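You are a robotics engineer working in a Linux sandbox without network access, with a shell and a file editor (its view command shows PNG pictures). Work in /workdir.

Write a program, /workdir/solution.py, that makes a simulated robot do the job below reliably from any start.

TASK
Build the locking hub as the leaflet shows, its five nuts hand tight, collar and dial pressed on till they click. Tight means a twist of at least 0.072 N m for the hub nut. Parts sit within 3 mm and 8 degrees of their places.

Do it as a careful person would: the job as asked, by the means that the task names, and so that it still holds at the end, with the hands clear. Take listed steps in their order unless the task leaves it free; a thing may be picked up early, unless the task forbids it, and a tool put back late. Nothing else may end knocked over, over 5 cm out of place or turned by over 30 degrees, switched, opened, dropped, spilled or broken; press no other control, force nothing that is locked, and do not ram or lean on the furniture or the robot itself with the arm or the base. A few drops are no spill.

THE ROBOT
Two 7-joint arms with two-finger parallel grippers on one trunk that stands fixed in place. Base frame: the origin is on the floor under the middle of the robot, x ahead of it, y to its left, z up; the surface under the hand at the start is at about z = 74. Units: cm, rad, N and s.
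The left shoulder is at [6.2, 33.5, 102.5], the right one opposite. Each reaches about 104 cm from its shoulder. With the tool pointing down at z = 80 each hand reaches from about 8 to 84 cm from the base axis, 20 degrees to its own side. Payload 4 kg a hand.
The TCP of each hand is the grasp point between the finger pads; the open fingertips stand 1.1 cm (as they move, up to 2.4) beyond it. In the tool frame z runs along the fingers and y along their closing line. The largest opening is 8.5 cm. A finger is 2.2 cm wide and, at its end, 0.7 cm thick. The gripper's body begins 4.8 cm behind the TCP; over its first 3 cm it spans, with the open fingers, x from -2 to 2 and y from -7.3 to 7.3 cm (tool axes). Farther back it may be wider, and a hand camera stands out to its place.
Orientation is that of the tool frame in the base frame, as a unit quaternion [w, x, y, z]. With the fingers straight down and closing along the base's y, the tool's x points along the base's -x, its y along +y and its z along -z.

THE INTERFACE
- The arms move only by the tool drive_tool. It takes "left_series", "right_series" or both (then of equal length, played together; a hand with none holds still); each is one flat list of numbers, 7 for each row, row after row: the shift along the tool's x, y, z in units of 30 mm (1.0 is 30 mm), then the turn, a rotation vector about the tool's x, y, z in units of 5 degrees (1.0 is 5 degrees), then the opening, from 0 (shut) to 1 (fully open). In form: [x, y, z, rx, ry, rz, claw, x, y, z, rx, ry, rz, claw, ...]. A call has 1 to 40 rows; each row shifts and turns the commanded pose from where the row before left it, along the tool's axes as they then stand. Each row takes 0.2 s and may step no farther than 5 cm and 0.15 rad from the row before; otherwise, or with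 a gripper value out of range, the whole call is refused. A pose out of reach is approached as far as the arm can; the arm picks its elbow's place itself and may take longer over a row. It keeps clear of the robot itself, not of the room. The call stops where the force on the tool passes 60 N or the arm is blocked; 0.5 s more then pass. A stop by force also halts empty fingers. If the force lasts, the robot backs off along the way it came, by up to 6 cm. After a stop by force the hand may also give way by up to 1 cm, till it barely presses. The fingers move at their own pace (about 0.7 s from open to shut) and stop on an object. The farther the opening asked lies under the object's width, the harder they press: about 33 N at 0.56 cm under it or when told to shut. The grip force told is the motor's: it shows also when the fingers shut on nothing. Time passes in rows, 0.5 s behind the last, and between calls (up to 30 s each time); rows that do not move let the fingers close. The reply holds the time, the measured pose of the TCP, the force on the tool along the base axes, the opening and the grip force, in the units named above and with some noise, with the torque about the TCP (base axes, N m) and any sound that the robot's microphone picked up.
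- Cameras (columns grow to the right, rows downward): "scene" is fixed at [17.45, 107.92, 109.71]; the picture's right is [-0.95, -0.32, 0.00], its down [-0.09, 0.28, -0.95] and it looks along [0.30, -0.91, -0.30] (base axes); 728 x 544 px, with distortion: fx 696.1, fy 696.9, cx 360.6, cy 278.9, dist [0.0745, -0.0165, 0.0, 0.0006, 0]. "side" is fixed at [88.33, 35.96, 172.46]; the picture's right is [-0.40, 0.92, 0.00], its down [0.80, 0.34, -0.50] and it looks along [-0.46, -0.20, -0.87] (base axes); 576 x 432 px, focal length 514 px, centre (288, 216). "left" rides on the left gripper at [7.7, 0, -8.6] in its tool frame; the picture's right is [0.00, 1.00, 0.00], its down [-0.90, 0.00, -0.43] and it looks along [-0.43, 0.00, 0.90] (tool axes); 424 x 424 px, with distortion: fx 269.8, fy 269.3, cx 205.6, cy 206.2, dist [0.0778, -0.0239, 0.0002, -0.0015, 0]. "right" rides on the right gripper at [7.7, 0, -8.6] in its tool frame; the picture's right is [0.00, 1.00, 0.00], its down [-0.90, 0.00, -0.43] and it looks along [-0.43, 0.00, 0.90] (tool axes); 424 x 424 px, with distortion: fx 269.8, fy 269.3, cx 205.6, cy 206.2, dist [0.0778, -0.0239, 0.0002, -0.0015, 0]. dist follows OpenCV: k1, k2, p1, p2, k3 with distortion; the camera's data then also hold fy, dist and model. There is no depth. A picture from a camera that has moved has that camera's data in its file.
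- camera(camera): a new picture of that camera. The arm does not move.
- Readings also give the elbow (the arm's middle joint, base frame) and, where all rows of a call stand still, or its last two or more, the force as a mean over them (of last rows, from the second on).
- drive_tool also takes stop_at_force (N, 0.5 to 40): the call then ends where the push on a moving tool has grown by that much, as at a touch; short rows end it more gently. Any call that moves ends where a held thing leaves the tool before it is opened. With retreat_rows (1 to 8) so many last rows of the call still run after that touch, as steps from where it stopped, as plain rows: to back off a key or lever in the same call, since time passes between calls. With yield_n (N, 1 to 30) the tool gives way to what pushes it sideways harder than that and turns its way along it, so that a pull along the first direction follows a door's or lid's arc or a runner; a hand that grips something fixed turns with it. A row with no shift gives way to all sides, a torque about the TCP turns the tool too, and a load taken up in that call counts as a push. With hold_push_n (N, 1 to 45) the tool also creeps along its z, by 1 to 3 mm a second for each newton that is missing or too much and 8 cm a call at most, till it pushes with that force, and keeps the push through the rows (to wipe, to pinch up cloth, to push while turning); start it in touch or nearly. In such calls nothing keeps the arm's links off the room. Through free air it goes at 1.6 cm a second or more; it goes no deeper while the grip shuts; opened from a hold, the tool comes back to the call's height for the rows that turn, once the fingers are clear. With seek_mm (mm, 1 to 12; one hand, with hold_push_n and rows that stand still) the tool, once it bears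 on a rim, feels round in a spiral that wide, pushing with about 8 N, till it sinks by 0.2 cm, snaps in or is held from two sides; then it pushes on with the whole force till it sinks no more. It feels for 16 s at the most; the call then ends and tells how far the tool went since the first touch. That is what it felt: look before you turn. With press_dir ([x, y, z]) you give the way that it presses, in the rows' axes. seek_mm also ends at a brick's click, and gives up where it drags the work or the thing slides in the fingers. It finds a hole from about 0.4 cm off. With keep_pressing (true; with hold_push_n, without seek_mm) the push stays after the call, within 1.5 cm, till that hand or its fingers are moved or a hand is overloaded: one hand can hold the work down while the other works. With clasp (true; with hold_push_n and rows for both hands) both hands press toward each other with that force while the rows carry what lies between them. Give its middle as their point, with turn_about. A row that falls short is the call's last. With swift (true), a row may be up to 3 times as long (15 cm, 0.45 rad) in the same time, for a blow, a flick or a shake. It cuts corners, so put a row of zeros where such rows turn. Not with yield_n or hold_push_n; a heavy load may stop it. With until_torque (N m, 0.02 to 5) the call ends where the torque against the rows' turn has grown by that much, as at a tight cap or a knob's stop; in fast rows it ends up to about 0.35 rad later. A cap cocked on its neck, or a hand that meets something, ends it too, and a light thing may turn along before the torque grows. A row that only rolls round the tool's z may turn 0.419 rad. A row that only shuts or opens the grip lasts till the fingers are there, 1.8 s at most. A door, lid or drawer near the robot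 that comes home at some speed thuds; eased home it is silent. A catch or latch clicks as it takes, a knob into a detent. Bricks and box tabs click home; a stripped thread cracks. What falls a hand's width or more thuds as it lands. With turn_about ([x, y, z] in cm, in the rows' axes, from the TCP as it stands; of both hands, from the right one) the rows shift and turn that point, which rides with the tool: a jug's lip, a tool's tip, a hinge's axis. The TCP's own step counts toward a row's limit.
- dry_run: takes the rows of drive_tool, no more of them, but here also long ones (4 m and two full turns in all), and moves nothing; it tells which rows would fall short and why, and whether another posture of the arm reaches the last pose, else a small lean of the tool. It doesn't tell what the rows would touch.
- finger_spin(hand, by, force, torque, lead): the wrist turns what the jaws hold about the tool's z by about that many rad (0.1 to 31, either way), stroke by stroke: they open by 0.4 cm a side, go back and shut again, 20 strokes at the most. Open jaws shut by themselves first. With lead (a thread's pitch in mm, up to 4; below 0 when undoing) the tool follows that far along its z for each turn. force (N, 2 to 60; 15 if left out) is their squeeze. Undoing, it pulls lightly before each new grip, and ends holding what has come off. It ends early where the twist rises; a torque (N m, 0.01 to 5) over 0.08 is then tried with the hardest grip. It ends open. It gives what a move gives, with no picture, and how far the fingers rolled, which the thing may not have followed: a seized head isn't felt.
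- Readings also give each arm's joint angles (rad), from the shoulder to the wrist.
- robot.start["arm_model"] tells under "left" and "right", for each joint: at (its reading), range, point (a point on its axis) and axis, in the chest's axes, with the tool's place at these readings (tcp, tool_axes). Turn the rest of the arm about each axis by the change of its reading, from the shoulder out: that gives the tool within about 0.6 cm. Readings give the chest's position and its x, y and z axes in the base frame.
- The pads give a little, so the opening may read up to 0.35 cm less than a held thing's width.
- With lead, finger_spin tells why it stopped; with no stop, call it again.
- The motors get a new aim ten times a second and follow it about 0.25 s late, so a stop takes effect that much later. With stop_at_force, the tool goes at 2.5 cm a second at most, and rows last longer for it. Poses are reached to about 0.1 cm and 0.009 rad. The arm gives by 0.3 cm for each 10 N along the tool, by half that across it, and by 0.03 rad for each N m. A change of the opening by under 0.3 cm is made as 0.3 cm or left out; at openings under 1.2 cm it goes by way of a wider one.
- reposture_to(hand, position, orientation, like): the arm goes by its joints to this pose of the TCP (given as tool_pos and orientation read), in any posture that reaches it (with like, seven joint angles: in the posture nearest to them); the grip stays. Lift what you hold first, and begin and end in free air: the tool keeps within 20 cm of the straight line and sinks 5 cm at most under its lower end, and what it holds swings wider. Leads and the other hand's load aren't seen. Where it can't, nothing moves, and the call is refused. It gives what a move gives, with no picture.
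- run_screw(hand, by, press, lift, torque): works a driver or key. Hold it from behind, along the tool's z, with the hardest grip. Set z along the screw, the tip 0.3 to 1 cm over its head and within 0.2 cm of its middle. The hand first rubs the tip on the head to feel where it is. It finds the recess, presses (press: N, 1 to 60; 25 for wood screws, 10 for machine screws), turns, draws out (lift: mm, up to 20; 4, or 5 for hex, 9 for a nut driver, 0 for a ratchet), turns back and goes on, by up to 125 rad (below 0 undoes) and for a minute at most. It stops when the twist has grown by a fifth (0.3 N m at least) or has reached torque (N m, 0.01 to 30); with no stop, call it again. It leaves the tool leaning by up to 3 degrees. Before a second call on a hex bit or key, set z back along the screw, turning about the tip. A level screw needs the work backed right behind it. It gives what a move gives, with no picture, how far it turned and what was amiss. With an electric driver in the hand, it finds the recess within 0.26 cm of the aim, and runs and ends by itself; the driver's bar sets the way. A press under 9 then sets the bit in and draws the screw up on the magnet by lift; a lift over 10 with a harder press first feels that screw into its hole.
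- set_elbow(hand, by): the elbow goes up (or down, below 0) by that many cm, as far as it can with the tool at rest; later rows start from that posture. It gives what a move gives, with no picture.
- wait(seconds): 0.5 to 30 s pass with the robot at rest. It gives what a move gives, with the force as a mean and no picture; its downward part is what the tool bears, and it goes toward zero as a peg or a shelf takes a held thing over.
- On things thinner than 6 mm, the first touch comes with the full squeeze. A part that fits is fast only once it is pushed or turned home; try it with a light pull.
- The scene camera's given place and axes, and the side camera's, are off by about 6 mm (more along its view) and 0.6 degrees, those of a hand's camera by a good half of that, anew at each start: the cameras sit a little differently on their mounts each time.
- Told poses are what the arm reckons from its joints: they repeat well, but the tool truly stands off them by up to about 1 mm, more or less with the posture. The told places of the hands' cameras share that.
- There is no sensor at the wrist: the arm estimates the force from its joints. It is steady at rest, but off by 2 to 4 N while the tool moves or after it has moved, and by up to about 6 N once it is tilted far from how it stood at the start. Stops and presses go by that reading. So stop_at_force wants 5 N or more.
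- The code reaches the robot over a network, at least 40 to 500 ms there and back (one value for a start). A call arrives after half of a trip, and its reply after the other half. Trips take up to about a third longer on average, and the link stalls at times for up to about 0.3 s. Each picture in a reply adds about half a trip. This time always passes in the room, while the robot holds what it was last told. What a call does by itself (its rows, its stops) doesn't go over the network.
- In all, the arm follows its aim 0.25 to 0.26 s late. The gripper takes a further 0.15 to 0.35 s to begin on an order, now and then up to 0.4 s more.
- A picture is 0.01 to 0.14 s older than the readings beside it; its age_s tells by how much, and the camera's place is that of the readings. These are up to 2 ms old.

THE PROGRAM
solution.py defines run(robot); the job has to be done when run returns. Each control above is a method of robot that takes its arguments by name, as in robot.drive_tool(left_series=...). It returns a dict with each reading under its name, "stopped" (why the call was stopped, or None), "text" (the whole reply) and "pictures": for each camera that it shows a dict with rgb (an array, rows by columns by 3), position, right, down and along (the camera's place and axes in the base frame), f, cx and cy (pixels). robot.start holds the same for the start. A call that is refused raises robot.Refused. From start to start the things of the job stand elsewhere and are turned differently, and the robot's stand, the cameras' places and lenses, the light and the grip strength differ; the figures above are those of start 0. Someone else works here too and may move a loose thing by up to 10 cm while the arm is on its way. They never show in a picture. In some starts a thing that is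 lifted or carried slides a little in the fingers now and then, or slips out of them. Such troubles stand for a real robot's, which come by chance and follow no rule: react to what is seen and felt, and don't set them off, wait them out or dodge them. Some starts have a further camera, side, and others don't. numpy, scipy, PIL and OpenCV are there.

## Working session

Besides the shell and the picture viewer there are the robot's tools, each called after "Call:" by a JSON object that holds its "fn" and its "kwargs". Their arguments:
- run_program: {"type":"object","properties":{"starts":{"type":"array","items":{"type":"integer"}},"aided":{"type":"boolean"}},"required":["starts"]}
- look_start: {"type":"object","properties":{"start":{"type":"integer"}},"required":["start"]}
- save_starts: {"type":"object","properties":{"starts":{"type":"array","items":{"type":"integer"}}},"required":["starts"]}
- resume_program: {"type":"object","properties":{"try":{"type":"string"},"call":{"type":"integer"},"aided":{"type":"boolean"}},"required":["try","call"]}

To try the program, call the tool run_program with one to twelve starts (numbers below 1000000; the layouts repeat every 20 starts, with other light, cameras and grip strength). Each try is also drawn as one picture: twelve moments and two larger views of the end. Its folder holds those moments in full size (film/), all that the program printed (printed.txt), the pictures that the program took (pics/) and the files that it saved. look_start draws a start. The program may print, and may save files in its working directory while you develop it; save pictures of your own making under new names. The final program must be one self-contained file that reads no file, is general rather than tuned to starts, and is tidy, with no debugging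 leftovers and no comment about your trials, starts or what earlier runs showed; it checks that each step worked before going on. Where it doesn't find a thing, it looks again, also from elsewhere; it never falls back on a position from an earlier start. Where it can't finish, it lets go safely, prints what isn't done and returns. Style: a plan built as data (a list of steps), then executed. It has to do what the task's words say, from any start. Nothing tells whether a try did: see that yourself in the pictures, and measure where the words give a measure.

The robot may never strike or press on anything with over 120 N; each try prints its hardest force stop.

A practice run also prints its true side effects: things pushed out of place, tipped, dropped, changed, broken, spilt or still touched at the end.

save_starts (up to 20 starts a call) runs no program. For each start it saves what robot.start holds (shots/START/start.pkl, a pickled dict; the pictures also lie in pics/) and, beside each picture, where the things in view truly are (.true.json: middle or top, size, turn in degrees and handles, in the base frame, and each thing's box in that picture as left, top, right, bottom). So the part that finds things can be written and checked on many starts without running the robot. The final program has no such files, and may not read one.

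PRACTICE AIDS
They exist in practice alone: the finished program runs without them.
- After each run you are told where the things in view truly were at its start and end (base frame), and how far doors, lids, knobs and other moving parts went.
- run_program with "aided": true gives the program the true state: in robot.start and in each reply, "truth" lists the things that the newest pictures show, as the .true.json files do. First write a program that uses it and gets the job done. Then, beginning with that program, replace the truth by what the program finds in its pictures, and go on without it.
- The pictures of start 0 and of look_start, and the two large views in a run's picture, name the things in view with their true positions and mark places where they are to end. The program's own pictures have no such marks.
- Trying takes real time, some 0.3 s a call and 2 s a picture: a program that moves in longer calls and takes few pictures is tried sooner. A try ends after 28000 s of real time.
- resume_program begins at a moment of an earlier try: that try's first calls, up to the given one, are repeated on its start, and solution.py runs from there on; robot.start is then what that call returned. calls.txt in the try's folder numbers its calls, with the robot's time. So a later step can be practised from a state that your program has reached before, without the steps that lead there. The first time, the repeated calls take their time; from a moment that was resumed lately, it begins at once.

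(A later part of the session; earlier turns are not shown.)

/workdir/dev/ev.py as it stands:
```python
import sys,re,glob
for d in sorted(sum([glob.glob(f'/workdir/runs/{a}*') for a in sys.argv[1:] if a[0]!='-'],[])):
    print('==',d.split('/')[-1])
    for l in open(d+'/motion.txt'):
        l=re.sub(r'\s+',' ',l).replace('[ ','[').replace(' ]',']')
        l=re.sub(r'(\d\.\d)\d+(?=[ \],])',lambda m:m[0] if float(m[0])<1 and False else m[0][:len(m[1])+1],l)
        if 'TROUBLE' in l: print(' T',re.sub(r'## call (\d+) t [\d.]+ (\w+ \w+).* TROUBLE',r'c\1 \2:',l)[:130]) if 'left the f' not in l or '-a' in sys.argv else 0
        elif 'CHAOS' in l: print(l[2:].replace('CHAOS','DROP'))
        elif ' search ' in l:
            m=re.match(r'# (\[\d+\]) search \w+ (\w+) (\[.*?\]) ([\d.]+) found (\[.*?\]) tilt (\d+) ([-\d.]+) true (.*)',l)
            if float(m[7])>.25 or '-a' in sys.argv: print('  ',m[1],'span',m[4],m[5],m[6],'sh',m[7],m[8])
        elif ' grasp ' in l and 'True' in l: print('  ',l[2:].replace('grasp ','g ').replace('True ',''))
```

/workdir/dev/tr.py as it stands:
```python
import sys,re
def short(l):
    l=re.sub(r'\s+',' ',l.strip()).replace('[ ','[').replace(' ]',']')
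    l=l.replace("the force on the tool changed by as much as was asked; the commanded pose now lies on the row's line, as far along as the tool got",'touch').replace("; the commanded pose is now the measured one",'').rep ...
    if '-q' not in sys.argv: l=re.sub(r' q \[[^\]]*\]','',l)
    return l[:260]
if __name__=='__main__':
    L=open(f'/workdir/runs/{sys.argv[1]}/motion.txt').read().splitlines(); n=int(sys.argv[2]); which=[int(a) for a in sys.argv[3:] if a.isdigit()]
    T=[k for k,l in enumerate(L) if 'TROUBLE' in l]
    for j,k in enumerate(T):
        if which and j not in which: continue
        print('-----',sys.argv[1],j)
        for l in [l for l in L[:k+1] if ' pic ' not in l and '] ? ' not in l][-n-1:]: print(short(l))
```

View /workdir/dev/a.png

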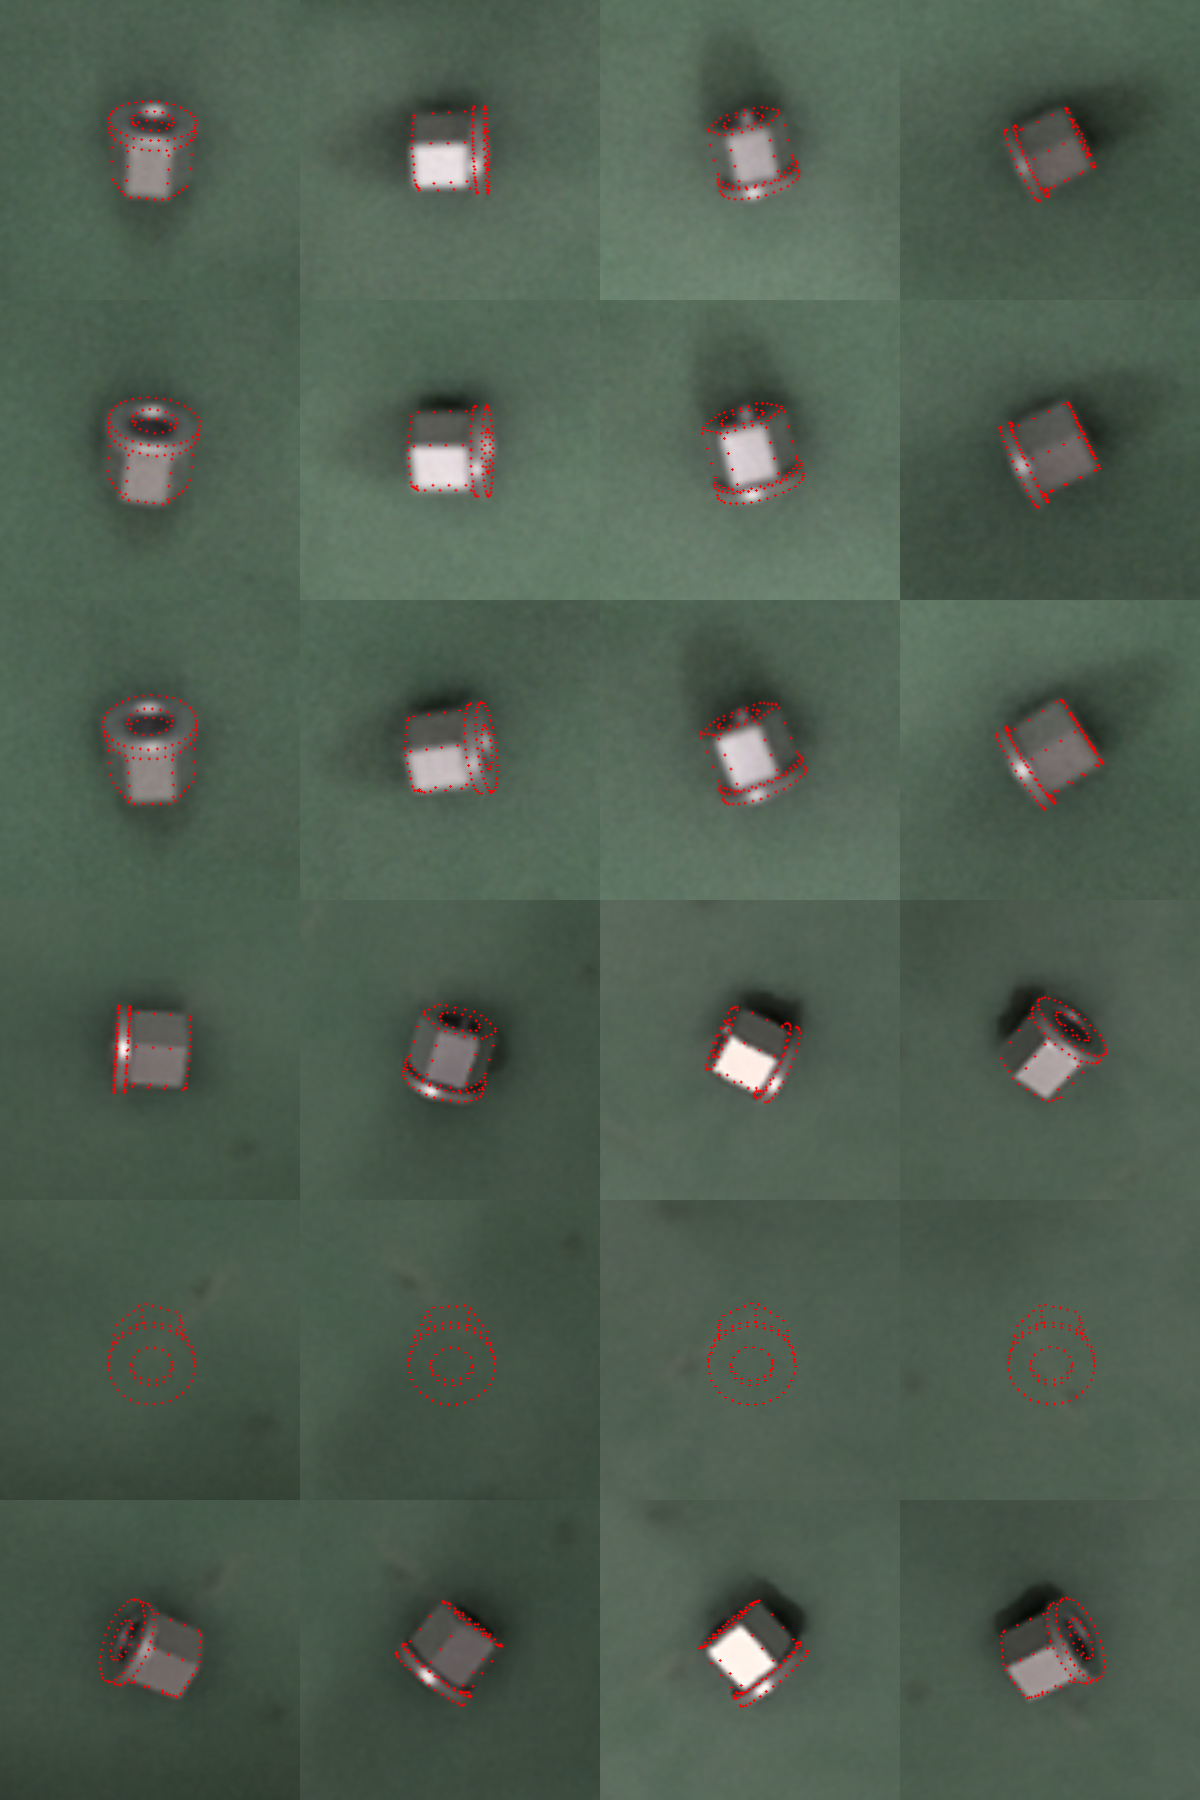

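Call:
{"fn": "run_program", "kwargs": {"starts": [96,97,98,99,100,101], "aided": true}}

```text
start 96: the program ran to its end; ended at 1479 s after 643 calls; force stops 0; side effects: none; picture: runs/023_start96/film.png
truly, at the start (base frame, cm): thrust washer middle [66.0, -13.2, 77.2], turned -73.0 degrees; drive gear middle [39.3, 5.8, 75.2], turned -86.0 degrees; clutch ring middle [45.3, 29.8, 74.7], turned 35.0 degrees; hub body middle [60.5, 26.0, 75.7], turned 11.0 degrees; hub cover middle [42.0, 44.1, 74.6], turned -16.0 degrees; stud spacer middle [57.5, -6.0, 77.2], turned -73.0 degrees; stud spacer middle [59.0, -10.8, 77.2], turned -73.0 degrees; stud spacer middle [60.5, -15.6, 77.2], turned -73.0 degrees; stud spacer middle [63.1, -3.0, 77.2], turned -73.0 degrees; stud spacer middle [64.4, -7.2, 77.2], turned -73.0 degrees; retaining collar middle [40.7, 15.3, 74.4], turned 150.0 degrees; hub nut middle [41.1, -33.3, 74.6], turned 53.0 degrees; hub nut middle [40.8, -21.3, 74.6], turned 21.0 degrees; hub nut middle [50.7, -3.4, 74.6], turned 77.0 degrees; hub nut middle [36.9, 27.3, 74.6], turned -134.0 degrees; hub nut middle [32.0, 21.1, 74.6], turned 179.0 degrees
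truly, at the end (base frame, cm): thrust washer middle [52.5, 11.0, 79.4], turned -58.0 degrees; drive gear middle [52.5, 11.0, 80.8], turned -61.0 degrees; clutch ring middle [52.5, 10.9, 81.3], turned 27.0 degrees; hub body middle [52.6, 11.0, 80.9], turned -18.0 degrees; hub cover middle [52.4, 11.0, 83.2], turned -90.0 degrees; stud spacer middle [59.0, 13.6, 76.3], turned -77.0 degrees; stud spacer middle [56.9, 11.0, 84.0], turned -74.0 degrees; stud spacer middle [60.5, -15.6, 77.2], turned -73.0 degrees; stud spacer middle [63.1, -3.0, 77.2], turned -73.0 degrees; stud spacer middle [64.4, -7.2, 77.2], turned -73.0 degrees; retaining collar middle [52.5, 11.0, 82.4], turned 27.0 degrees; hub nut middle [41.1, -33.3, 74.6], turned 53.0 degrees; hub nut middle [40.8, -21.3, 74.6], turned 21.0 degrees; hub nut middle [50.7, -3.4, 74.6], turned 77.0 degrees; hub nut middle [36.9, 27.3, 74.6], turned -134.0 degrees; hub nut middle [32.0, 21.1, 74.6], turned 179.0 degrees
thrust washer onto the shaft: the thrust washer has left the fingers
drive gear onto the shaft: the drive gear has left the fingers
hub body over the studs: the hub body has left the fingers
spacer onto stud 1: the stud spacer has left the fingers
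spacer onto stud 1: the stud spacer has left the fingers
spacer onto stud 2: the stud spacer has left the fingers
spacer onto stud 2: no hand can get at it
spacer onto stud 2: no hand can get at it
spacer onto stud 2: no hand can get at it
spacer onto stud 2: no hand can get at it
Not done: spacer onto stud 2; spacer onto stud 3; spacer onto stud 4; spacer onto stud 5; nut onto stud 1, hand tight; nut onto stud 3, hand tight; nut onto stud 5, hand tight; nut onto stud 2, hand tight; nut onto stud 4, hand tight; dial into the cover, till it clicks

start 97: the program ran to its end; ended at 1239 s after 420 calls; force stops 0; side effects: none; picture: runs/023_start97/film.png
truly, at the start (base frame, cm): thrust washer middle [48.5, -16.7, 77.2], turned -91.0 degrees; drive gear middle [43.0, 45.7, 75.2], turned 132.0 degrees; clutch ring middle [33.5, 17.7, 74.7], turned -15.0 degrees; hub body middle [51.7, 25.7, 75.7], turned -13.0 degrees; hub cover middle [63.0, 45.5, 74.6], turned -169.0 degrees; stud spacer middle [42.7, -7.2, 77.2], turned -91.0 degrees; stud spacer middle [42.6, -12.2, 77.2], turned -91.0 degrees; stud spacer middle [42.5, -17.2, 77.2], turned -91.0 degrees; stud spacer middle [49.0, -6.1, 77.2], turned -91.0 degrees; stud spacer middle [48.9, -10.5, 77.2], turned -91.0 degrees; retaining collar middle [31.3, 42.9, 74.4], turned -173.0 degrees; hub nut middle [33.8, 4.5, 74.6], turned -150.0 degrees; hub nut middle [31.6, -16.6, 74.6], turned -132.0 degrees; hub nut middle [28.3, -0.9, 74.6], turned 32.0 degrees; hub nut middle [33.5, -0.4, 74.6], turned 168.0 degrees; hub nut middle [37.8, -23.7, 74.6], turned -162.0 degrees
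truly, at the end (base frame, cm): thrust washer middle [47.4, 6.0, 79.4], turned -119.0 degrees; drive gear middle [47.5, 6.0, 80.8], turned 153.0 degrees; clutch ring middle [47.5, 6.0, 81.3], turned 11.0 degrees; hub body middle [47.5, 6.0, 80.9], turned -18.0 degrees; hub cover middle [80.3, 26.4, 74.9], turned 134.0 degrees; stud spacer middle [42.7, -7.2, 77.2], turned -91.0 degrees; stud spacer middle [42.6, -12.2, 77.2], turned -91.0 degrees; stud spacer middle [42.5, -17.2, 77.2], turned -91.0 degrees; stud spacer middle [49.0, -6.1, 77.2], turned -91.0 degrees; stud spacer middle [48.9, -10.5, 77.2], turned -91.0 degrees; retaining collar middle [47.5, 6.0, 82.4], turned 155.0 degrees; hub nut middle [33.8, 4.5, 74.6], turned -150.0 degrees; hub nut middle [31.6, -16.6, 74.6], turned -132.0 degrees; hub nut middle [28.3, -0.9, 74.6], turned 32.0 degrees; hub nut middle [33.5, -0.4, 74.6], turned 168.0 degrees; hub nut middle [37.8, -23.7, 74.6], turned -162.0 degrees
hub cover over the studs: the hub cover is not where it was set down
hub cover over the studs: it is not in sight
hub cover over the studs: it is not in sight
hub cover over the studs: it is not in sight
hub cover over the studs: it is not in sight
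Not done: hub cover over the studs; spacer onto stud 1; spacer onto stud 2; spacer onto stud 3; spacer onto stud 4; spacer onto stud 5; nut onto stud 1, hand tight; nut onto stud 3, hand tight; nut onto stud 5, hand tight; nut onto stud 2, hand tight; nut onto stud 4, hand tight; dial into the cover, till it clicks

start 98: the program ran to its end; ended at 1479 s after 679 calls; force stops 0; side effects: none; picture: runs/023_start98/film.png
truly, at the start (base frame, cm): thrust washer middle [66.6, -12.0, 77.2], turned -89.0 degrees; drive gear middle [37.2, 0.1, 75.2], turned 171.0 degrees; clutch ring middle [39.7, 26.6, 74.7], turned -167.0 degrees; hub body middle [58.7, 32.7, 75.7], turned 26.0 degrees; hub cover middle [43.4, 49.3, 74.6], turned 117.0 degrees; stud spacer middle [60.4, -2.7, 77.2], turned -89.0 degrees; stud spacer middle [60.5, -7.7, 77.2], turned -89.0 degrees; stud spacer middle [60.6, -12.7, 77.2], turned -89.0 degrees; stud spacer middle [66.6, -1.4, 77.2], turned -89.0 degrees; stud spacer middle [66.7, -5.8, 77.2], turned -89.0 degrees; retaining collar middle [39.8, 36.4, 74.4], turned 99.0 degrees; hub nut middle [62.1, 10.2, 74.6], turned 179.0 degrees; hub nut middle [56.9, -22.8, 74.6], turned -93.0 degrees; hub nut middle [44.8, -5.6, 74.6], turned 130.0 degrees; hub nut middle [33.0, -7.3, 74.6], turned -25.0 degrees; hub nut middle [34.2, -24.3, 74.6], turned 44.0 degrees
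truly, at the end (base frame, cm): thrust washer middle [52.5, 11.0, 79.4], turned -119.0 degrees; drive gear middle [52.5, 11.0, 80.8], turned -12.0 degrees; clutch ring middle [52.5, 11.0, 81.3], turned -175.0 degrees; hub body middle [52.4, 11.0, 80.9], turned -18.0 degrees; hub cover middle [52.4, 11.0, 83.2], turned -90.0 degrees; stud spacer middle [60.4, -2.7, 77.2], turned -89.0 degrees; stud spacer middle [56.9, 11.1, 84.0], turned -103.0 degrees; stud spacer middle [60.6, -12.7, 77.2], turned -89.0 degrees; stud spacer middle [45.3, 5.4, 75.6], turned -145.0 degrees; stud spacer middle [53.8, 15.2, 84.0], turned -89.0 degrees; retaining collar middle [52.5, 11.0, 82.4], turned 80.0 degrees; hub nut middle [62.1, 10.2, 74.6], turned 179.0 degrees; hub nut middle [56.9, -22.8, 74.6], turned -93.0 degrees; hub nut middle [44.8, -5.6, 74.6], turned 130.0 degrees; hub nut middle [33.0, -7.3, 74.6], turned -25.0 degrees; hub nut middle [34.2, -24.3, 74.6], turned 44.0 degrees
drive gear onto the shaft: the fingers shut to 0.0 cm, which does not fit the drive gear
hub cover over the studs: the hub cover is not where it was set down
hub cover over the studs: the hub cover is not where it was set down
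hub cover over the studs: the hub cover is not where it was set down
spacer onto stud 2: the right hand fell short
spacer onto stud 3: the stud spacer has left the fingers
spacer onto stud 3: no hand can get at it
spacer onto stud 3: no hand can get at it
spacer onto stud 3: no hand can get at it
spacer onto stud 3: no hand can get at it
Not done: spacer onto stud 3; spacer onto stud 4; spacer onto stud 5; nut onto stud 1, hand tight; nut onto stud 3, hand tight; nut onto stud 5, hand tight; nut onto stud 2, hand tight; nut onto stud 4, hand tight; dial into the cover, till it clicks

start 99: the program ran to its end; ended at 2796 s after 1058 calls; force stops 0; side effects: none; picture: runs/023_start99/film.png
truly, at the start (base frame, cm): thrust washer middle [40.9, -28.2, 77.2], turned -126.0 degrees; drive gear middle [35.3, 16.1, 75.2], turned -55.0 degrees; clutch ring middle [31.1, 33.7, 74.7], turned -60.0 degrees; hub body middle [49.4, 15.1, 75.7], turned -13.0 degrees; hub cover middle [46.5, 31.7, 74.6], turned -31.0 degrees; stud spacer middle [41.5, -17.1, 77.2], turned -126.0 degrees; stud spacer middle [38.6, -21.2, 77.2], turned -126.0 degrees; stud spacer middle [35.7, -25.2, 77.2], turned -126.0 degrees; stud spacer middle [47.3, -19.7, 77.2], turned -126.0 degrees; stud spacer middle [44.7, -23.3, 77.2], turned -126.0 degrees; retaining collar middle [30.2, 24.8, 74.4], turned -9.0 degrees; hub nut middle [27.1, -14.4, 74.6], turned -32.0 degrees; hub nut middle [30.4, 6.9, 74.6], turned -89.0 degrees; hub nut middle [55.5, -6.2, 74.6], turned -144.0 degrees; hub nut middle [23.3, -32.6, 74.6], turned -36.0 degrees; hub nut middle [34.7, -44.2, 74.6], turned 107.0 degrees
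truly, at the end (base frame, cm): thrust washer middle [42.5, 1.0, 79.4], turned -118.0 degrees; clutch ring middle [42.5, 1.0, 81.3], turned -79.0 degrees; hub body middle [42.5, 1.0, 80.9], turned -90.0 degrees; hub cover middle [42.5, 1.0, 83.2], turned 54.0 degrees; stud spacer middle [47.0, 1.0, 84.0], turned -36.0 degrees; stud spacer middle [43.9, 5.2, 84.0], turned -120.0 degrees; stud spacer middle [38.9, 3.6, 84.0], turned -116.0 degrees; stud spacer middle [38.9, -1.6, 84.0], turned -108.0 degrees; stud spacer middle [43.8, -3.1, 84.0], turned -170.0 degrees; retaining collar middle [42.5, 1.0, 82.4], turned -5.0 degrees; hub nut middle [46.9, 1.0, 84.9], turned -115.0 degrees; hub nut middle [43.9, -3.2, 84.9], turned -103.0 degrees; hub nut middle [38.9, 3.6, 84.9], turned -105.0 degrees; hub nut middle [38.9, -1.6, 84.9], turned -78.0 degrees; hub nut middle [43.9, 5.2, 84.9], turned -175.0 degrees; hub dial middle [42.5, 1.0, 84.7], turned -88.0 degrees
hub cover over the studs: the hub cover is not where it was set down
spacer onto stud 1: the stud spacer has left the fingers
spacer onto stud 3: the stud spacer has left the fingers
spacer onto stud 4: the stud spacer has left the fingers
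spacer onto stud 5: the stud spacer has left the fingers
nut onto stud 3, hand tight: the hub nut has left the fingers
dial into the cover, till it clicks: the hub dial has left the fingers
The hub is built.

start 100: the program ran to its end; ended at 2791 s after 995 calls; force stops 0; side effects: none; picture: runs/023_start100/film.png
truly, at the start (base frame, cm): thrust washer middle [55.1, -16.9, 77.2], turned -63.0 degrees; drive gear middle [60.9, 12.1, 75.2], turned -173.0 degrees; clutch ring middle [34.4, 37.8, 74.7], turned 159.0 degrees; hub body middle [55.7, 35.8, 75.7], turned 162.0 degrees; hub cover middle [39.7, 52.8, 74.6], turned 25.0 degrees; stud spacer middle [45.6, -11.2, 77.2], turned -63.0 degrees; stud spacer middle [47.8, -15.6, 77.2], turned -63.0 degrees; stud spacer middle [50.1, -20.1, 77.2], turned -63.0 degrees; stud spacer middle [50.6, -7.3, 77.2], turned -63.0 degrees; stud spacer middle [52.5, -11.2, 77.2], turned -63.0 degrees; retaining collar middle [40.3, 23.1, 74.4], turned -145.0 degrees; hub nut middle [38.3, -2.9, 74.6], turned 174.0 degrees; hub nut middle [26.9, -15.3, 74.6], turned 177.0 degrees; hub nut middle [62.5, -8.1, 74.6], turned 95.0 degrees; hub nut middle [38.0, 16.8, 74.6], turned -98.0 degrees; hub nut middle [51.8, -29.3, 74.6], turned 157.0 degrees
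truly, at the end (base frame, cm): thrust washer middle [47.5, 11.0, 79.4], turned -22.0 degrees; drive gear middle [47.5, 11.0, 80.8], turned -175.0 degrees; clutch ring middle [47.5, 11.1, 81.3], turned 140.0 degrees; hub body middle [47.5, 11.0, 80.9], turned 126.0 degrees; hub cover middle [47.5, 11.0, 83.2], turned 126.0 degrees; stud spacer middle [43.9, 8.4, 84.0], turned 155.0 degrees; stud spacer middle [51.9, 11.0, 84.0], turned -71.0 degrees; stud spacer middle [43.9, 13.6, 84.0], turned 45.0 degrees; stud spacer middle [48.8, 15.2, 84.0], turned 144.0 degrees; stud spacer middle [48.8, 6.9, 84.0], turned -37.0 degrees; retaining collar middle [47.5, 11.0, 82.4], turned -154.0 degrees; hub nut middle [51.9, 11.0, 84.9], turned -175.0 degrees; hub nut middle [43.9, 13.6, 84.9], turned 127.0 degrees; hub nut middle [48.9, 15.2, 84.9], turned 126.0 degrees; hub nut middle [43.9, 8.4, 84.9], turned -56.0 degrees; hub nut middle [48.9, 6.8, 84.9], turned 89.0 degrees
retaining collar onto the shaft, till it clicks: no click was heard
hub cover over the studs: the hub cover has left the fingers
spacer onto stud 2: the stud spacer has left the fingers
spacer onto stud 4: the stud spacer has left the fingers
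nut onto stud 1, hand tight: the fingers shut to 0.0 cm, which does not fit the hub nut
nut onto stud 5, hand tight: the hub nut has left the fingers
nut onto stud 4, hand tight: the hub nut has left the fingers
dial into the cover, till it clicks: the hub dial has left the fingers
The hub is built.

start 101: the program ran to its end; ended at 3252 s after 1078 calls; force stops 0; side effects: none; picture: runs/023_start101/film.png
truly, at the start (base frame, cm): thrust washer middle [57.8, -17.0, 77.2], turned -94.0 degrees; drive gear middle [27.5, 23.0, 75.2], turned -72.0 degrees; clutch ring middle [38.8, 28.3, 74.7], turned 21.0 degrees; hub body middle [55.9, 25.9, 75.7], turned 109.0 degrees; hub cover middle [42.8, 50.3, 74.6], turned 135.0 degrees; stud spacer middle [52.5, -7.2, 77.2], turned -94.0 degrees; stud spacer middle [52.1, -12.2, 77.2], turned -94.0 degrees; stud spacer middle [51.8, -17.2, 77.2], turned -94.0 degrees; stud spacer middle [58.7, -6.5, 77.2], turned -94.0 degrees; stud spacer middle [58.4, -10.8, 77.2], turned -94.0 degrees; retaining collar middle [33.5, 38.3, 74.4], turned 12.0 degrees; hub nut middle [57.6, 5.3, 74.6], turned -32.0 degrees; hub nut middle [49.1, 1.3, 74.6], turned -38.0 degrees; hub nut middle [37.6, -6.0, 74.6], turned 163.0 degrees; hub nut middle [30.4, 5.7, 74.6], turned 41.0 degrees; hub nut middle [44.3, -2.6, 74.6], turned 28.0 degrees
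truly, at the end (base frame, cm): thrust washer middle [47.5, 11.0, 79.4], turned -43.0 degrees; clutch ring middle [47.6, 11.0, 81.3], turned 18.0 degrees; hub body middle [47.5, 11.1, 80.9], turned 54.0 degrees; hub cover middle [47.5, 11.1, 83.2], turned -18.0 degrees; stud spacer middle [43.9, 8.4, 84.0], turned -53.0 degrees; stud spacer middle [51.9, 11.0, 84.0], turned -104.0 degrees; stud spacer middle [43.9, 13.5, 84.0], turned -72.0 degrees; stud spacer middle [48.9, 15.2, 84.0], turned -62.0 degrees; stud spacer middle [48.9, 6.9, 84.0], turned -54.0 degrees; retaining collar middle [47.5, 11.0, 82.4], turned -17.0 degrees; hub nut middle [48.9, 15.2, 84.9], turned -146.0 degrees; hub nut middle [43.9, 8.4, 84.9], turned 4.0 degrees; hub nut middle [51.9, 11.0, 84.9], turned -60.0 degrees; hub nut middle [48.9, 6.8, 84.9], turned 89.0 degrees; hub nut middle [43.9, 13.6, 84.9], turned 5.0 degrees; hub dial middle [47.5, 11.1, 84.7], turned -92.0 degrees
hub cover over the studs: the hub cover is not where it was set down
hub cover over the studs: the hub cover is not where it was set down
hub cover over the studs: the hub cover has left the fingers
hub cover over the studs: the hub cover is not where it was set down
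spacer onto stud 2: the stud spacer has left the fingers
spacer onto stud 3: the stud spacer has left the fingers
nut onto stud 5, hand tight: the hub nut has left the fingers
nut onto stud 4, hand tight: the hub nut has left the fingers
dial into the cover, till it clicks: the hub dial has left the fingers
The hub is built.
```

```bash
cd /workdir; python dev/ev.py 023_start96 023_start97 023_start98 | cut -c1-150 | awk '!/span (11|2\.0 )/ || /sh 0\.[4-9]/' | head -120
```

```text
== 023_start96
   [33] span 11.0 [66.04 -13.25 77.2] 0 sh 0.66 ([66.1, -13.2, 77.2], 0) 
   [37] span 2.0 [66.04 -13.24 77.2] 0 sh 0.70 ([66.1, -13.2, 77.2], 0) 
[45] DROP flip drive gear 
   [45] g left [38.60 5.28 76.57 0.42 -0.56 0.64] 4.85 5.6 
   [55] span 4.3 [39.42 5.98 75.2] 0 sh 0.77 ([39.5, 6.0, 75.2], 0) 
   [86] span 6.9 [63.08 25.91 75.7] 0 sh 0.74 ([63.1, 26.0, 75.7], 0) 
[94] DROP flip hub cover 
   [94] g left [38.43 43.13 76.25 -0. 0. 1.82] 6.25 3.45 
   [98] span 7.91 [58.46 51.67 79.33] 90 sh 0.44 ([58.4, 51.7, 79.4], 90) 
   [98] g left [55.15 49.49 80.22 0.68 0.12 1.75] 2.12 3.45 
   [102] span 7.91 [55.95 49.76 74.6] 0 sh 0.77 ([55.9, 49.8, 74.6], 0) 
[111] DROP stud spacer 8 15 [8.09 -6.06 14.79] 
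   [125] span 11.0 [65.34 -1.19 75.85] 0 sh 0.68 ([65.4, -1.3, 76.0], 0) 
   [129] span 2.0 [65.39 -1.24 75.85] 0 sh 0.66 ([65.4, -1.3, 76.0], 0) 
   [130] g right [65.33 -1.31 77.99 -0. 0. -2.44] 1.22 1.7 
   [141] span 2.34 [47.25 -5.77 74.25] 0 sh 0.67 ([47.3, -5.8, 74.2], 0) 
[150] DROP stud spacer 10 14 [3.16 4.25 14.67] 
   [160] span 13.0 [58.95 13.57 76.49] 0 sh 0.66 ([59.0, 13.6, 76.3], 0) 
   [164] span 2.0 [58.92 13.54 76.49] 0 sh 0.69 ([59.0, 13.6, 76.3], 0) 
 T c533 spacer onto: no hand can get at it 
   [176] span 13.0 [58.97 13.53 76.49] 0 sh 0.64 ([59.0, 13.6, 76.3], 0) 
   [180] span 2.0 [58.94 13.54 76.49] 0 sh 0.67 ([59.0, 13.6, 76.3], 0) 
 T c569 spacer onto: no hand can get at it 
   [191] span 13.0 [58.96 13.56 76.49] 0 sh 0.61 ([59.0, 13.6, 76.3], 0) 
   [195] span 2.0 [58.92 13.53 76.49] 0 sh 0.72 ([59.0, 13.6, 76.3], 0) 
 T c603 spacer onto: no hand can get at it 
   [206] span 13.0 [58.95 13.56 76.49] 0 sh 0.66 ([59.0, 13.6, 76.3], 0) 
   [210] span 2.0 [58.95 13.52 76.49] 0 sh 0.69 ([59.0, 13.6, 76.3], 0) 
 T c638 spacer onto: no hand can get at it 
== 023_start97
[25] DROP flip drive gear 
   [25] g left [42.89 44.82 76.58 0.69 -0.07 1.46] 4.85 5.6 
   [29] span 5.08 [59.17 59.71 75.14] 180 sh 0.76 None 
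   [29] g left [59.79 59.34 76.61 0.29 0.49 2.60] 5.10 5.6 
   [33] span 5.08 [58.73 58.99 75.2] 0 sh 0.75 ([58.7, 59.0, 75.2], 0) 
[59] DROP flip hub cover 
   [59] g left [59.26 45.56 76.42 0.68 -0.15 1.35] 6.10 3.45 
 T c243 hub cover: the hub cover is not where it was set down 
 T c285 hub cover: it is not in sight 
 T c328 hub cover: it is not in sight 
 T c373 hub cover: it is not in sight 
 T c415 hub cover: it is not in sight 
== 023_start98
[25] DROP flip drive gear 
   [25] g right [36.66 0.63 76.57 -0.46 -0.52 -0.71] 4.85 5.6 
   [29] span 5.08 [65.67 -34.60 75.17] 180 sh 0.88 None 
   [29] g right [65.67 -33.75 76.55 -0.7 -0.00 -1.56] 4.85 5.6 
 T c100 drive gear: the fingers shut to 0.0 cm, which does not fit the drive gear 
   [39] span 4.3 [69.45 -27.82 75.14] 179 sh 0.80 ([69.4, -27.8, 75.2], 180) 
   [39] g right [69.66 -28.64 76.52 0.67 0.18 -4.45] 4.89 5.6 
   [43] span 5.08 [65.15 -40.82 75.2] 0 sh 0.77 ([65.1, -40.7, 75.2], 0) 
[69] DROP flip hub cover 
   [69] g left [47.12 49.87 76.40 0.65 0.25 1.94] 6.10 3.45 
 T c278 hub cover: the hub cover is not where it was set down 
   [83] span 6.88 [53.75 25. 74.6] 180 sh 0.75 ([53.7, 25.0, 74.6], 180) 
   [83] g left [56.84 27.08 76.41 0.49 0.49 2.36] 6.10 3.45 
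 T c324 hub cover: the hub cover is not where it was set down 
   [97] span 6.88 [54.64 24.55 75.06] 174 sh 0.78 ([54.6, 24.6, 75.0], 176) 
   [97] g left [57.87 26.50 76.46 0.40 0.41 2.36] 4.86 3.45 
 T c370 hub cover: the hub cover is not where it was set down 
   [111] span 6.88 [39.23 2.13 75.04] 7 sh 0.74 ([39.3, 2.2, 75.0], 5) 
   [111] g left [37.86 5.52 76.71 -0. 0. 0.38] 0.54 3.45 
   [115] span 7.91 [42.08 31.94 74.6] 0 sh 0.77 ([42.0, 32.0, 74.6], 0) 
 T c473 spacer onto: the right hand fell short 
   [140] span 2.34 [50.06 -11.93 74.25] 0 sh 0.78 ([50.0, -12.0, 74.2], 0) 
[149] DROP stud spacer 10 17 [-6.35 -4.14 14.78] 
   [159] span 13.0 [45.24 5.38 75.71] 87 sh 0.54 ([45.3, 5.4, 75.6], 90) 
   [163] span 2.0 [45.30 5.38 75.77] 89 sh 0.60 ([45.3, 5.4, 75.6], 90) 
 T c571 spacer onto: no hand can get at it 
   [173] span 13.0 [45.23 5.34 75.68] 86 sh 0.45 ([45.3, 5.4, 75.6], 90) 
   [177] span 2.0 [45.3 5.39 75.72] 89 sh 0.62 ([45.3, 5.4, 75.6], 90) 
 T c603 spacer onto: no hand can get at it 
   [187] span 13.0 [45.28 5.39 75.70] 88 sh 0.59 ([45.3, 5.4, 75.6], 90) 
   [191] span 2.0 [45.29 5.37 75.76] 90 sh 0.58 ([45.3, 5.4, 75.6], 90) 
 T c635 spacer onto: no hand can get at it 
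   [201] span 13.0 [45.31 5.37 75.68] 88 sh 0.59 ([45.3, 5.4, 75.6], 90) 
   [205] span 2.0 [45.33 5.39 75.75] 89 sh 0.65 ([45.3, 5.4, 75.6], 90) 
 T c668 spacer onto: no hand can get at it 
```

```bash
cd /workdir && python dev/tr.py 023_start97 26 0 -q | cut -c1-250
```

```text
----- 023_start97 0
c218 t462.5 l pose [59.32 45.99 78. -0.001 0.002 1.445] err [-0.057 0.066 0.073 -0.001 0.002 0.004] gap 4.8 F [1.8, -0.9, 0.4] 0.0 q [-0.365, 0.871, -0.218, 1.449, 0.22, 0.848, 1.772] {'stop_at_force': 8} |
# [59] seen hub cover [62.997 45.488 73.987 0. 0. -0.122] [-0.004 0.039] 0.691
c220 t465.1 l pose [59.42 45.94 76.5 -0.001 0.004 1.445] err [0.051 0.008 -0.027 -0.001 0.004 -0.004] gap 4.8 F [1.6, -1.6, -0.8] 0.1 q [-0.361, 0.897, -0.213, 1.452, 0.227, 0.82, 1.766] {'stop_at_force': 8} |
c221 t467.7 l pose [59.23 45.92 92.07 -0.001 0.002 1.445] err [-0.139 -0.012 15.543 -0.001 0.002 -0.004] gap 4.8 F [1.6, -0.3, -3.4] 0.1 q [-0.387, 0.688, -0.269, 1.306, 0.182, 1.175, 1.803] {} |
# [59] CHAOS flip hub cover
c222 t472.9 l pose [58.2 40.33 82.8 0.684 -0.147 1.353] err [0.114 0.021 -0.016 0.001 0.006 0.004] gap 4.32 F [0.8, 0.9, -1.1] 0.0 q [0.363, 0.812, 0.187, 1.684, 0.794, 0.846, 0.956] {} |
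# [59] grasp left [59.267 45.562 76.424 0.683 -0.154 1.35] 6.102 True 3.45
c223 t475.7 l pose [58.35 41.6 81.26 0.679 -0.16 1.349] err [-0.019 0.033 -0.027 -0.004 -0.006 -0.] gap 4.32 F [1.2, 0.5, -1.9] 0.1 q [0.349, 0.836, 0.206, 1.71, 0.829, 0.782, 0.929] {} |
c224 t477.3 l pose [58.59 42.57 80.11 0.691 -0.149 1.355] err [-0.005 -0.002 0.047 0.008 0.005 0.005] gap 4.32 F [-0.8, 1.8, -0.1] 0.1 q [0.339, 0.867, 0.215, 1.698, 0.838, 0.77, 0.92] {'stop_at_force': 8} |
c225 t480.6 l pose [59.26 45.61 76.41 0.682 -0.152 1.344] err [-0.007 0.048 -0.014 -0.001 0.002 -0.005] gap 4.32 F [1.7, -1.9, -0.4] 0.0 q [0.29, 0.942, 0.244, 1.696, 0.887, 0.665, 0.894] {'stop_at_force': 8} |
c226 t482.6 l pose [59.29 45.56 76.54 0.682 -0.158 1.347] err [0.023 -0.002 0.116 -0. -0.004 -0.002] gap 3.4 F [-0.6, 0.9, 1.1] 49.9 q [0.293, 0.941, 0.248, 1.702, 0.89, 0.66, 0.887] {} |
c227 t484.0 l pose [59.23 45.58 77.88 0.68 -0.155 1.346] err [-0.06 0.02 -0.16 -0.003 0.003 -0.001] gap 3.4 F [0.7, -0.5, -5.6] 49.8 q [0.286, 0.909, 0.236, 1.702, 0.88, 0.684, 0.915] {} |
# [59] landing [59.849 57.752 78.374 -1.219 -0.785 2.143] [63.73 58.423 78.478 0.835 0.534 0.468]
c228 t486.9 l pose [59.23 45.56 81.69 0.68 -0.155 1.346] err [0. -0.02 -0.007 -0. 0. 0.] gap 3.4 F [2.6, 0.9, -4.9] 49.6 q [0.271, 0.831, 0.211, 1.698, 0.853, 0.749, 0.988] {} |
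c229 t493.4 l pose [59.93 57.67 83.43 -1.215 -0.791 2.147] err [0.081 -0.082 0.074 0.004 -0.006 0.005] gap 3.4 F [-1.9, 0.7, -5.0] 50.0 q [-1.232, 1.532, -0.787, 0.993, -0.52, 1.379, 2.168] {} |
c230 t496.5 l pose [59.79 57.86 79.87 -1.22 -0.78 2.139] err [-0.059 0.108 -0.004 -0.001 0.005 -0.003] gap 3.4 F [-2.0, -0.3, -3.2] 49.3 q [-1.213, 1.6, -0.77, 0.92, -0.499, 1.412, 2.19] {'stop_at_force': 8} |
c231 t499.9 l pose [59.9 57.85 78.24 -1.222 -0.785 2.14] err [0.051 0.098 0.666 -0.003 -0. -0.002] gap 3.4 F [-0.9, 1.0, -2.1] 50.0 q [-1.204, 1.634, -0.766, 0.89, -0.492, 1.417, 2.204] {'stop_at_force': 7} | stopped in row 12 (left hand): touch
c232 t501.4 l pose [59.85 57.75 78.26 -1.223 -0.782 2.14] err [0.001 -0.002 0.686 -0.004 0.003 -0.002] gap 4.2 F [-0.3, -0.4, -3.4] 0.1 q [-1.206, 1.632, -0.766, 0.895, -0.494, 1.415, 2.204] {} |
c233 t504.6 l pose [54.36 66.36 79.48 -1.223 -0.782 2.14] err [-0.029 0.065 0.007 0. 0. 0.] gap 4.2 F [0.5, -2.8, -5.5] 0.2 q [-1.258, 1.674, -0.742, 0.614, -0.463, 1.698, 2.128] {} |
c234 t508.5 l pose [54.25 66.43 107.97 -1.221 -0.78 2.141] err [-0.139 0.135 28.497 0.002 0.001 0.001] gap 4.2 F [-2.5, -1.3, -5.9] 0.1 q [-1.325, 1.223, -0.853, 0.777, -0.607, 1.73, 1.784] {} |
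c235 t512.2 l pose [43.34 58.99 108.08 -0.004 0. 2.143] err [-11.049 -7.305 28.607 1.219 0.782 0.003] gap 4.2 F [2.3, 0.0, -2.9] 0.0 q [-0.632, 0.347, -0.026, 1.319, 0.005, 1.477, 1.604] reposture | heard: thud
c236 t515.2 l pose [63.3 55.74 92.51 0.004 0.005 1.275] err [-0.006 0.012 -0.057 0.004 0.005 0.001] gap 8.53 F [1.3, -0.2, -1.9] 0.1 q [-0.466, 0.846, -0.211, 0.965, 0.166, 1.347, 2.152] {} |
c238 t519.3 l pose [66.1 57.03 92.67 0.001 -0.006 2.677] err [-0.021 0.1 0.103 0.001 -0.006 0.003] gap 8.53 F [0.6, -0.3, -3.8] 0.1 q [-0.349, 0.915, 0.101, 0.799, -0.084, 1.424, 0.885] {} |
c240 t523.2 l pose [65.39 59.79 92.54 0.002 0.001 4.071] err [-0.025 -0.118 -0.027 0.002 0.001 -0.004] gap 8.53 F [0.3, -0.2, -1.3] 0.0 q [-0.309, 0.948, 0.356, 0.761, -0.288, 1.47, -0.379] {} |
c242 t528.0 l pose [62.42 59.78 92.45 0.001 -0.003 5.471] err [0.06 0.061 -0.117 0.001 -0.003 -0.003] gap 8.53 F [2.6, -1.3, -1.4] 0.0 q [-0.19, 0.899, 0.648, 0.953, -0.499, 1.421, -1.62] {} |
# [63] search hub cover [64. 58. 78.807] 7.918 found [61.138 65.736 79.261] tilt 89 0.246 true ([80.3, 26.4, 74.9], 180)
## call 243 t 528.0 hub cover over the studs TROUBLE the hub cover is not where it was set down
```

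```bash
cd /workdir && python dev/tr.py 023_start96 4 0 1 2 | cut -c1-230; python dev/tr.py 023_start100 26 0 | cut -c1-230; python dev/tr.py 023_start98 6 4 -q | cut -c1-250
```

```text
----- 023_start96 0
# [19] seen thrust washer [65.994 -13.246 77.053 0. 0. 5.013] [-0.013 -0.013] 0.746
c46 t85.7 r pose [66.02 -12.72 78.8 -0.001 -0.001 -1.585] err [0.017 -0.024 -0.046 -0.001 -0.001 0.002] gap 6.53 F [-0.3, 0.2, 0.6] 0.1 {'stop_at_force': 8} |
c47 t87.6 r pose [66.03 -12.71 78.83 -0.001 -0.004 -1.585] err [0.027 -0.014 -0.016 -0.001 -0.004 0.002] gap 5.04 F [-0.5, 0.0, 3.2] 38.7 {} |
c48 t89.0 r pose [66.04 -12.71 80.31 -0.001 -0.004 -1.585] err [0.01 0. -0.02 0. 0. 0.] gap 3.97 F [1.5, -0.9, -0.9] 0.0 {} | stopped in row 3 (right hand): the held thing left the tool
## call 48 t 89.0 thrust washer onto the shaft TROUBLE the thrust washer has left the fingers
----- 023_start96 1
c124 t248.8 l pose [36.84 3.96 79.19 0.421 -0.559 0.644] err [0.029 0.02 -0.046 0. 0. -0.001] gap 6.53 F [-1.5, 1.1, 0.4] 0.0 {'stop_at_force': 8} |
c125 t251.2 l pose [38.6 5.27 76.55 0.419 -0.56 0.644] err [-0.001 -0.015 -0.028 -0.001 -0. -0.001] gap 6.53 F [-0.5, 1.2, -0.1] 0.0 {'stop_at_force': 8} |
c126 t252.9 l pose [38.53 5.21 76.67 0.423 -0.556 0.641] err [-0.071 -0.075 0.092 0.003 0.003 -0.004] gap 5.47 F [-1.0, 0.3, 2.0] 37.9 {} |
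c127 t254.0 l pose [38.6 5.33 78.06 0.421 -0.554 0.643] err [0.07 0.12 -0.11 -0.002 0.002 0.002] gap 4.48 F [-0.7, 2.8, -3.1] 0.0 {} | stopped in row 3 (left hand): the held thing left the tool
## call 127 t 254.0 drive gear onto the shaft TROUBLE the drive gear has left the fingers
----- 023_start96 2
c241 t436.9 l pose [64.7 25.36 79.44 -0. -0.003 1.465] err [-0.04 -0.06 -0.11 -0. -0.006 0.001] gap 2.16 F [-0.2, 2.0, -4.8] 39.8 {} |
# true in hand [0.081 4.34 -4.028] tilt 0 yaw -1.255
# [76] held [0.014 4.336 -4.052 0.002 -0.012 1.541] 0.861 2.16
c243 t438.7 l pose [64.76 25.37 87.02 0.001 -0.001 1.463] err [0.06 0.01 -3.392 0.001 0.001 -0.001] gap 0.0 F [-0.4, 1.4, -0.8] 32.0 {} | stopped in row 6 (left hand): the held thing left the tool
## call 243 t 438.7 hub body over the studs TROUBLE the hub body has left the fingers
----- 023_start100 0
c180 t348.7 l pose [47.5 11.09 85.87 -0.051 0.015 1.248] err [-0.023 -0.008 0.037 0.001 -0.002 0.] gap 3.68 F [-1.1, -1.5, -1.2] 39.7 {'stop_at_force': 8} |
# [50] miss [-0.023 -0.008 0.037 0.001 -0.002 0.]
c181 t350.6 l pose [47.53 11.16 84.81 -0.052 0.021 1.25] err [0.007 0.062 0.027 -0.001 0.004 0.002] gap 3.68 F [1.5, 2.2, 0.7] 40.5 {'stop_at_force': 10} |
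# [50] lowered [0.007 0.062 0.027 -0.001 0.004 0.002]
c182 t351.9 l pose [47.5 11.03 84.78 -0.053 0.019 1.25] err [-0.023 -0.068 -0.003 -0.001 0.001 0.002] gap 4.56 F [-0.3, 0.0, 1.1] 0.1 {} |
c183 t353.0 l pose [47.48 11.19 86.72 -0.053 0.019 1.248] err [-0.056 0.056 -0.017 -0. 0. -0.002] gap 4.56 F [0.3, 0.2, -0.7] 0.0 {} |
c184 t354.1 l pose [47.59 11.23 88.55 -0.053 0.019 1.25] err [0.11 0.04 0.048 0. -0. 0.002] gap 8.52 F [-1.1, -0.2, 0.3] 0.0 {} |
c185 t355.2 l pose [47.48 10.94 90.56 0. 0.003 1.344] err [-0.023 -0.066 0.06 0. 0.003 0.001] gap 8.52 F [0.6, -1.9, 1.9] 0.0 {} |
# [51] seated retaining collar [-0.009 0.003 0.092 0.001 -0.003 0.] 0.798
c187 t357.2 l pose [47.46 11.06 89.59 -0.003 0. 1.244] err [-0.043 0.054 -0.066 -0.003 0. -0.003] gap 3.08 F [0.8, -2.2, 0.8] 0.0 {} |
c188 t359.1 l pose [47.52 11.02 86.25 0.005 -0.004 1.253] err [0.017 0.014 -0.106 0.005 -0.004 0.005] gap 3.08 F [1.2, 0.2, -0.1] 0.0 {'stop_at_force': 8} |
c189 t360.2 l pose [47.52 10.95 85.7 -0.002 0.003 1.243] err [0.017 -0.056 0.044 -0.002 0.003 -0.005] gap 3.08 F [0.5, -0.8, -0.3] 0.2 {'stop_at_force': 8} |
c190 t363.1 l pose [47.61 10.91 85.32 -0.004 -0.001 1.243] err [0.107 -0.096 4.164 -0.004 -0.001 -0.005] gap 2.72 F [-0.7, 0.4, 2.2] 0.0 {'stop_at_force': 25} | stopped in row 11 (left hand): touch
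# [51] press 25 [0.107 -0.096 0.164 -0.004 -0.001 -0.005]
c191 t364.6 l pose [47.53 10.96 87.04 -0.003 0. 1.243] err [-0.08 0.05 -0.08 0.002 0.001 0.] gap 3.12 F [0.2, -0.6, -2.9] 0.0 {} |
c192 t365.6 l pose [47.47 11.03 86.26 -0.002 0.003 1.251] err [-0.033 0.024 -0.096 -0.002 0.003 0.004] gap 3.12 F [0.3, -0.6, -1.4] 0.1 {'stop_at_force': 8} |
c193 t366.9 l pose [47.49 11.04 85.68 0.002 -0.006 1.251] err [-0.013 0.034 0.024 0.002 -0.006 0.004] gap 3.12 F [0.4, -0.3, -2.3] 0.0 {'stop_at_force': 8} |
c194 t370.6 l pose [47.8 10.89 85.29 0.004 0.005 1.245] err [0.297 -0.116 4.134 0.004 0.005 -0.002] gap 2.72 F [-0.6, -0.1, 5.4] 0.8 {'stop_at_force': 40} | stopped in row 15 (left hand): touch
# [51] press 40 [0.297 -0.116 0.134 0.004 0.005 -0.002]
c195 t372.1 l pose [47.83 10.94 86.9 0.004 0.005 1.245] err [0.03 0.05 -0.19 0. 0. -0.] gap 3.12 F [0.1, -0.3, 0.0] 0.1 {} |
c196 t373.0 l pose [47.46 10.99 86.35 -0.002 0.003 1.247] err [-0.043 -0.016 -0.006 -0.002 0.003 -0.001] gap 3.12 F [0.0, -0.6, 0.7] 0.1 {'stop_at_force': 8} |
c197 t374.3 l pose [47.5 10.97 85.67 0.002 -0.003 1.247] err [-0.003 -0.036 0.014 0.002 -0.003 -0.001] gap 3.12 F [-1.0, -0.3, 0.2] 0.1 {'stop_at_force': 8} |
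c198 t376.5 l pose [47.83 10.9 85.26 0. 0.003 1.245] err [0.327 -0.106 4.104 0. 0.003 -0.002] gap 2.8 F [1.3, -1.4, 3.6] 2.3 {'stop_at_force': 40} | stopped in row 8 (left hand): touch
# [51] press 40 [0.327 -0.106 0.104 0. 0.003 -0.002]
c199 t378.5 l pose [47.52 11.01 86.91 -0.002 -0.004 1.247] err [-0.31 0.11 -0.15 -0.003 -0.007 0.002] gap 3.08 F [0.1, -1.1, -0.4] 0.1 {} |
c200 t379.6 l pose [47.54 11.01 88.39 -0.002 -0.004 1.247] err [0.02 0. -0.02 0. 0. 0.] gap 3.08 F [0.7, -1.0, -0.9] 0.0 {} |
## call 200 t 379.6 retaining collar onto the shaft, till it clicks TROUBLE no click was heard
----- 023_start98 4
# true in hand [0.324 -7.079 -3.894] tilt 0 yaw 0.516
# true in hand [-3.782 -2.255 -3.902] tilt 0 yaw 0.516
# true in hand [0.03 -0.065 -2.29] tilt 0 yaw 0.533
# [130] held [-0.017 0.018 -2.246 -0. 0.012 0.] 0.779 1.65
c472 t997.1 r pose [66.7 -5.82 83.36 0.003 -0.001 -2.069] err [-0.07 -0.01 0.036 0. 0. 0.] gap 1.65 F [0.6, -0.1, -0.8] 38.3 q [0.435, 1.045, 0.047, 0.826, -0.044, 1.271, 0.672] {} |
c473 t999.7 r pose [65.88 6.94 86.84 -0.002 -0.001 -1.847] err [11.984 -8.312 -2.486 0.01 0.002 -0.593] gap 1.65 F [0.2, -1.3, -0.8] 37.7 q [0.588, 1.344, 0.047, 0.037, -0.045, 1.758, 0.71] {} | right hand OOR: row 8 (row 8: joint 4 at its end ; shor
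## call 473 t 999.7 spacer onto stud 2 TROUBLE the right hand fell short
```

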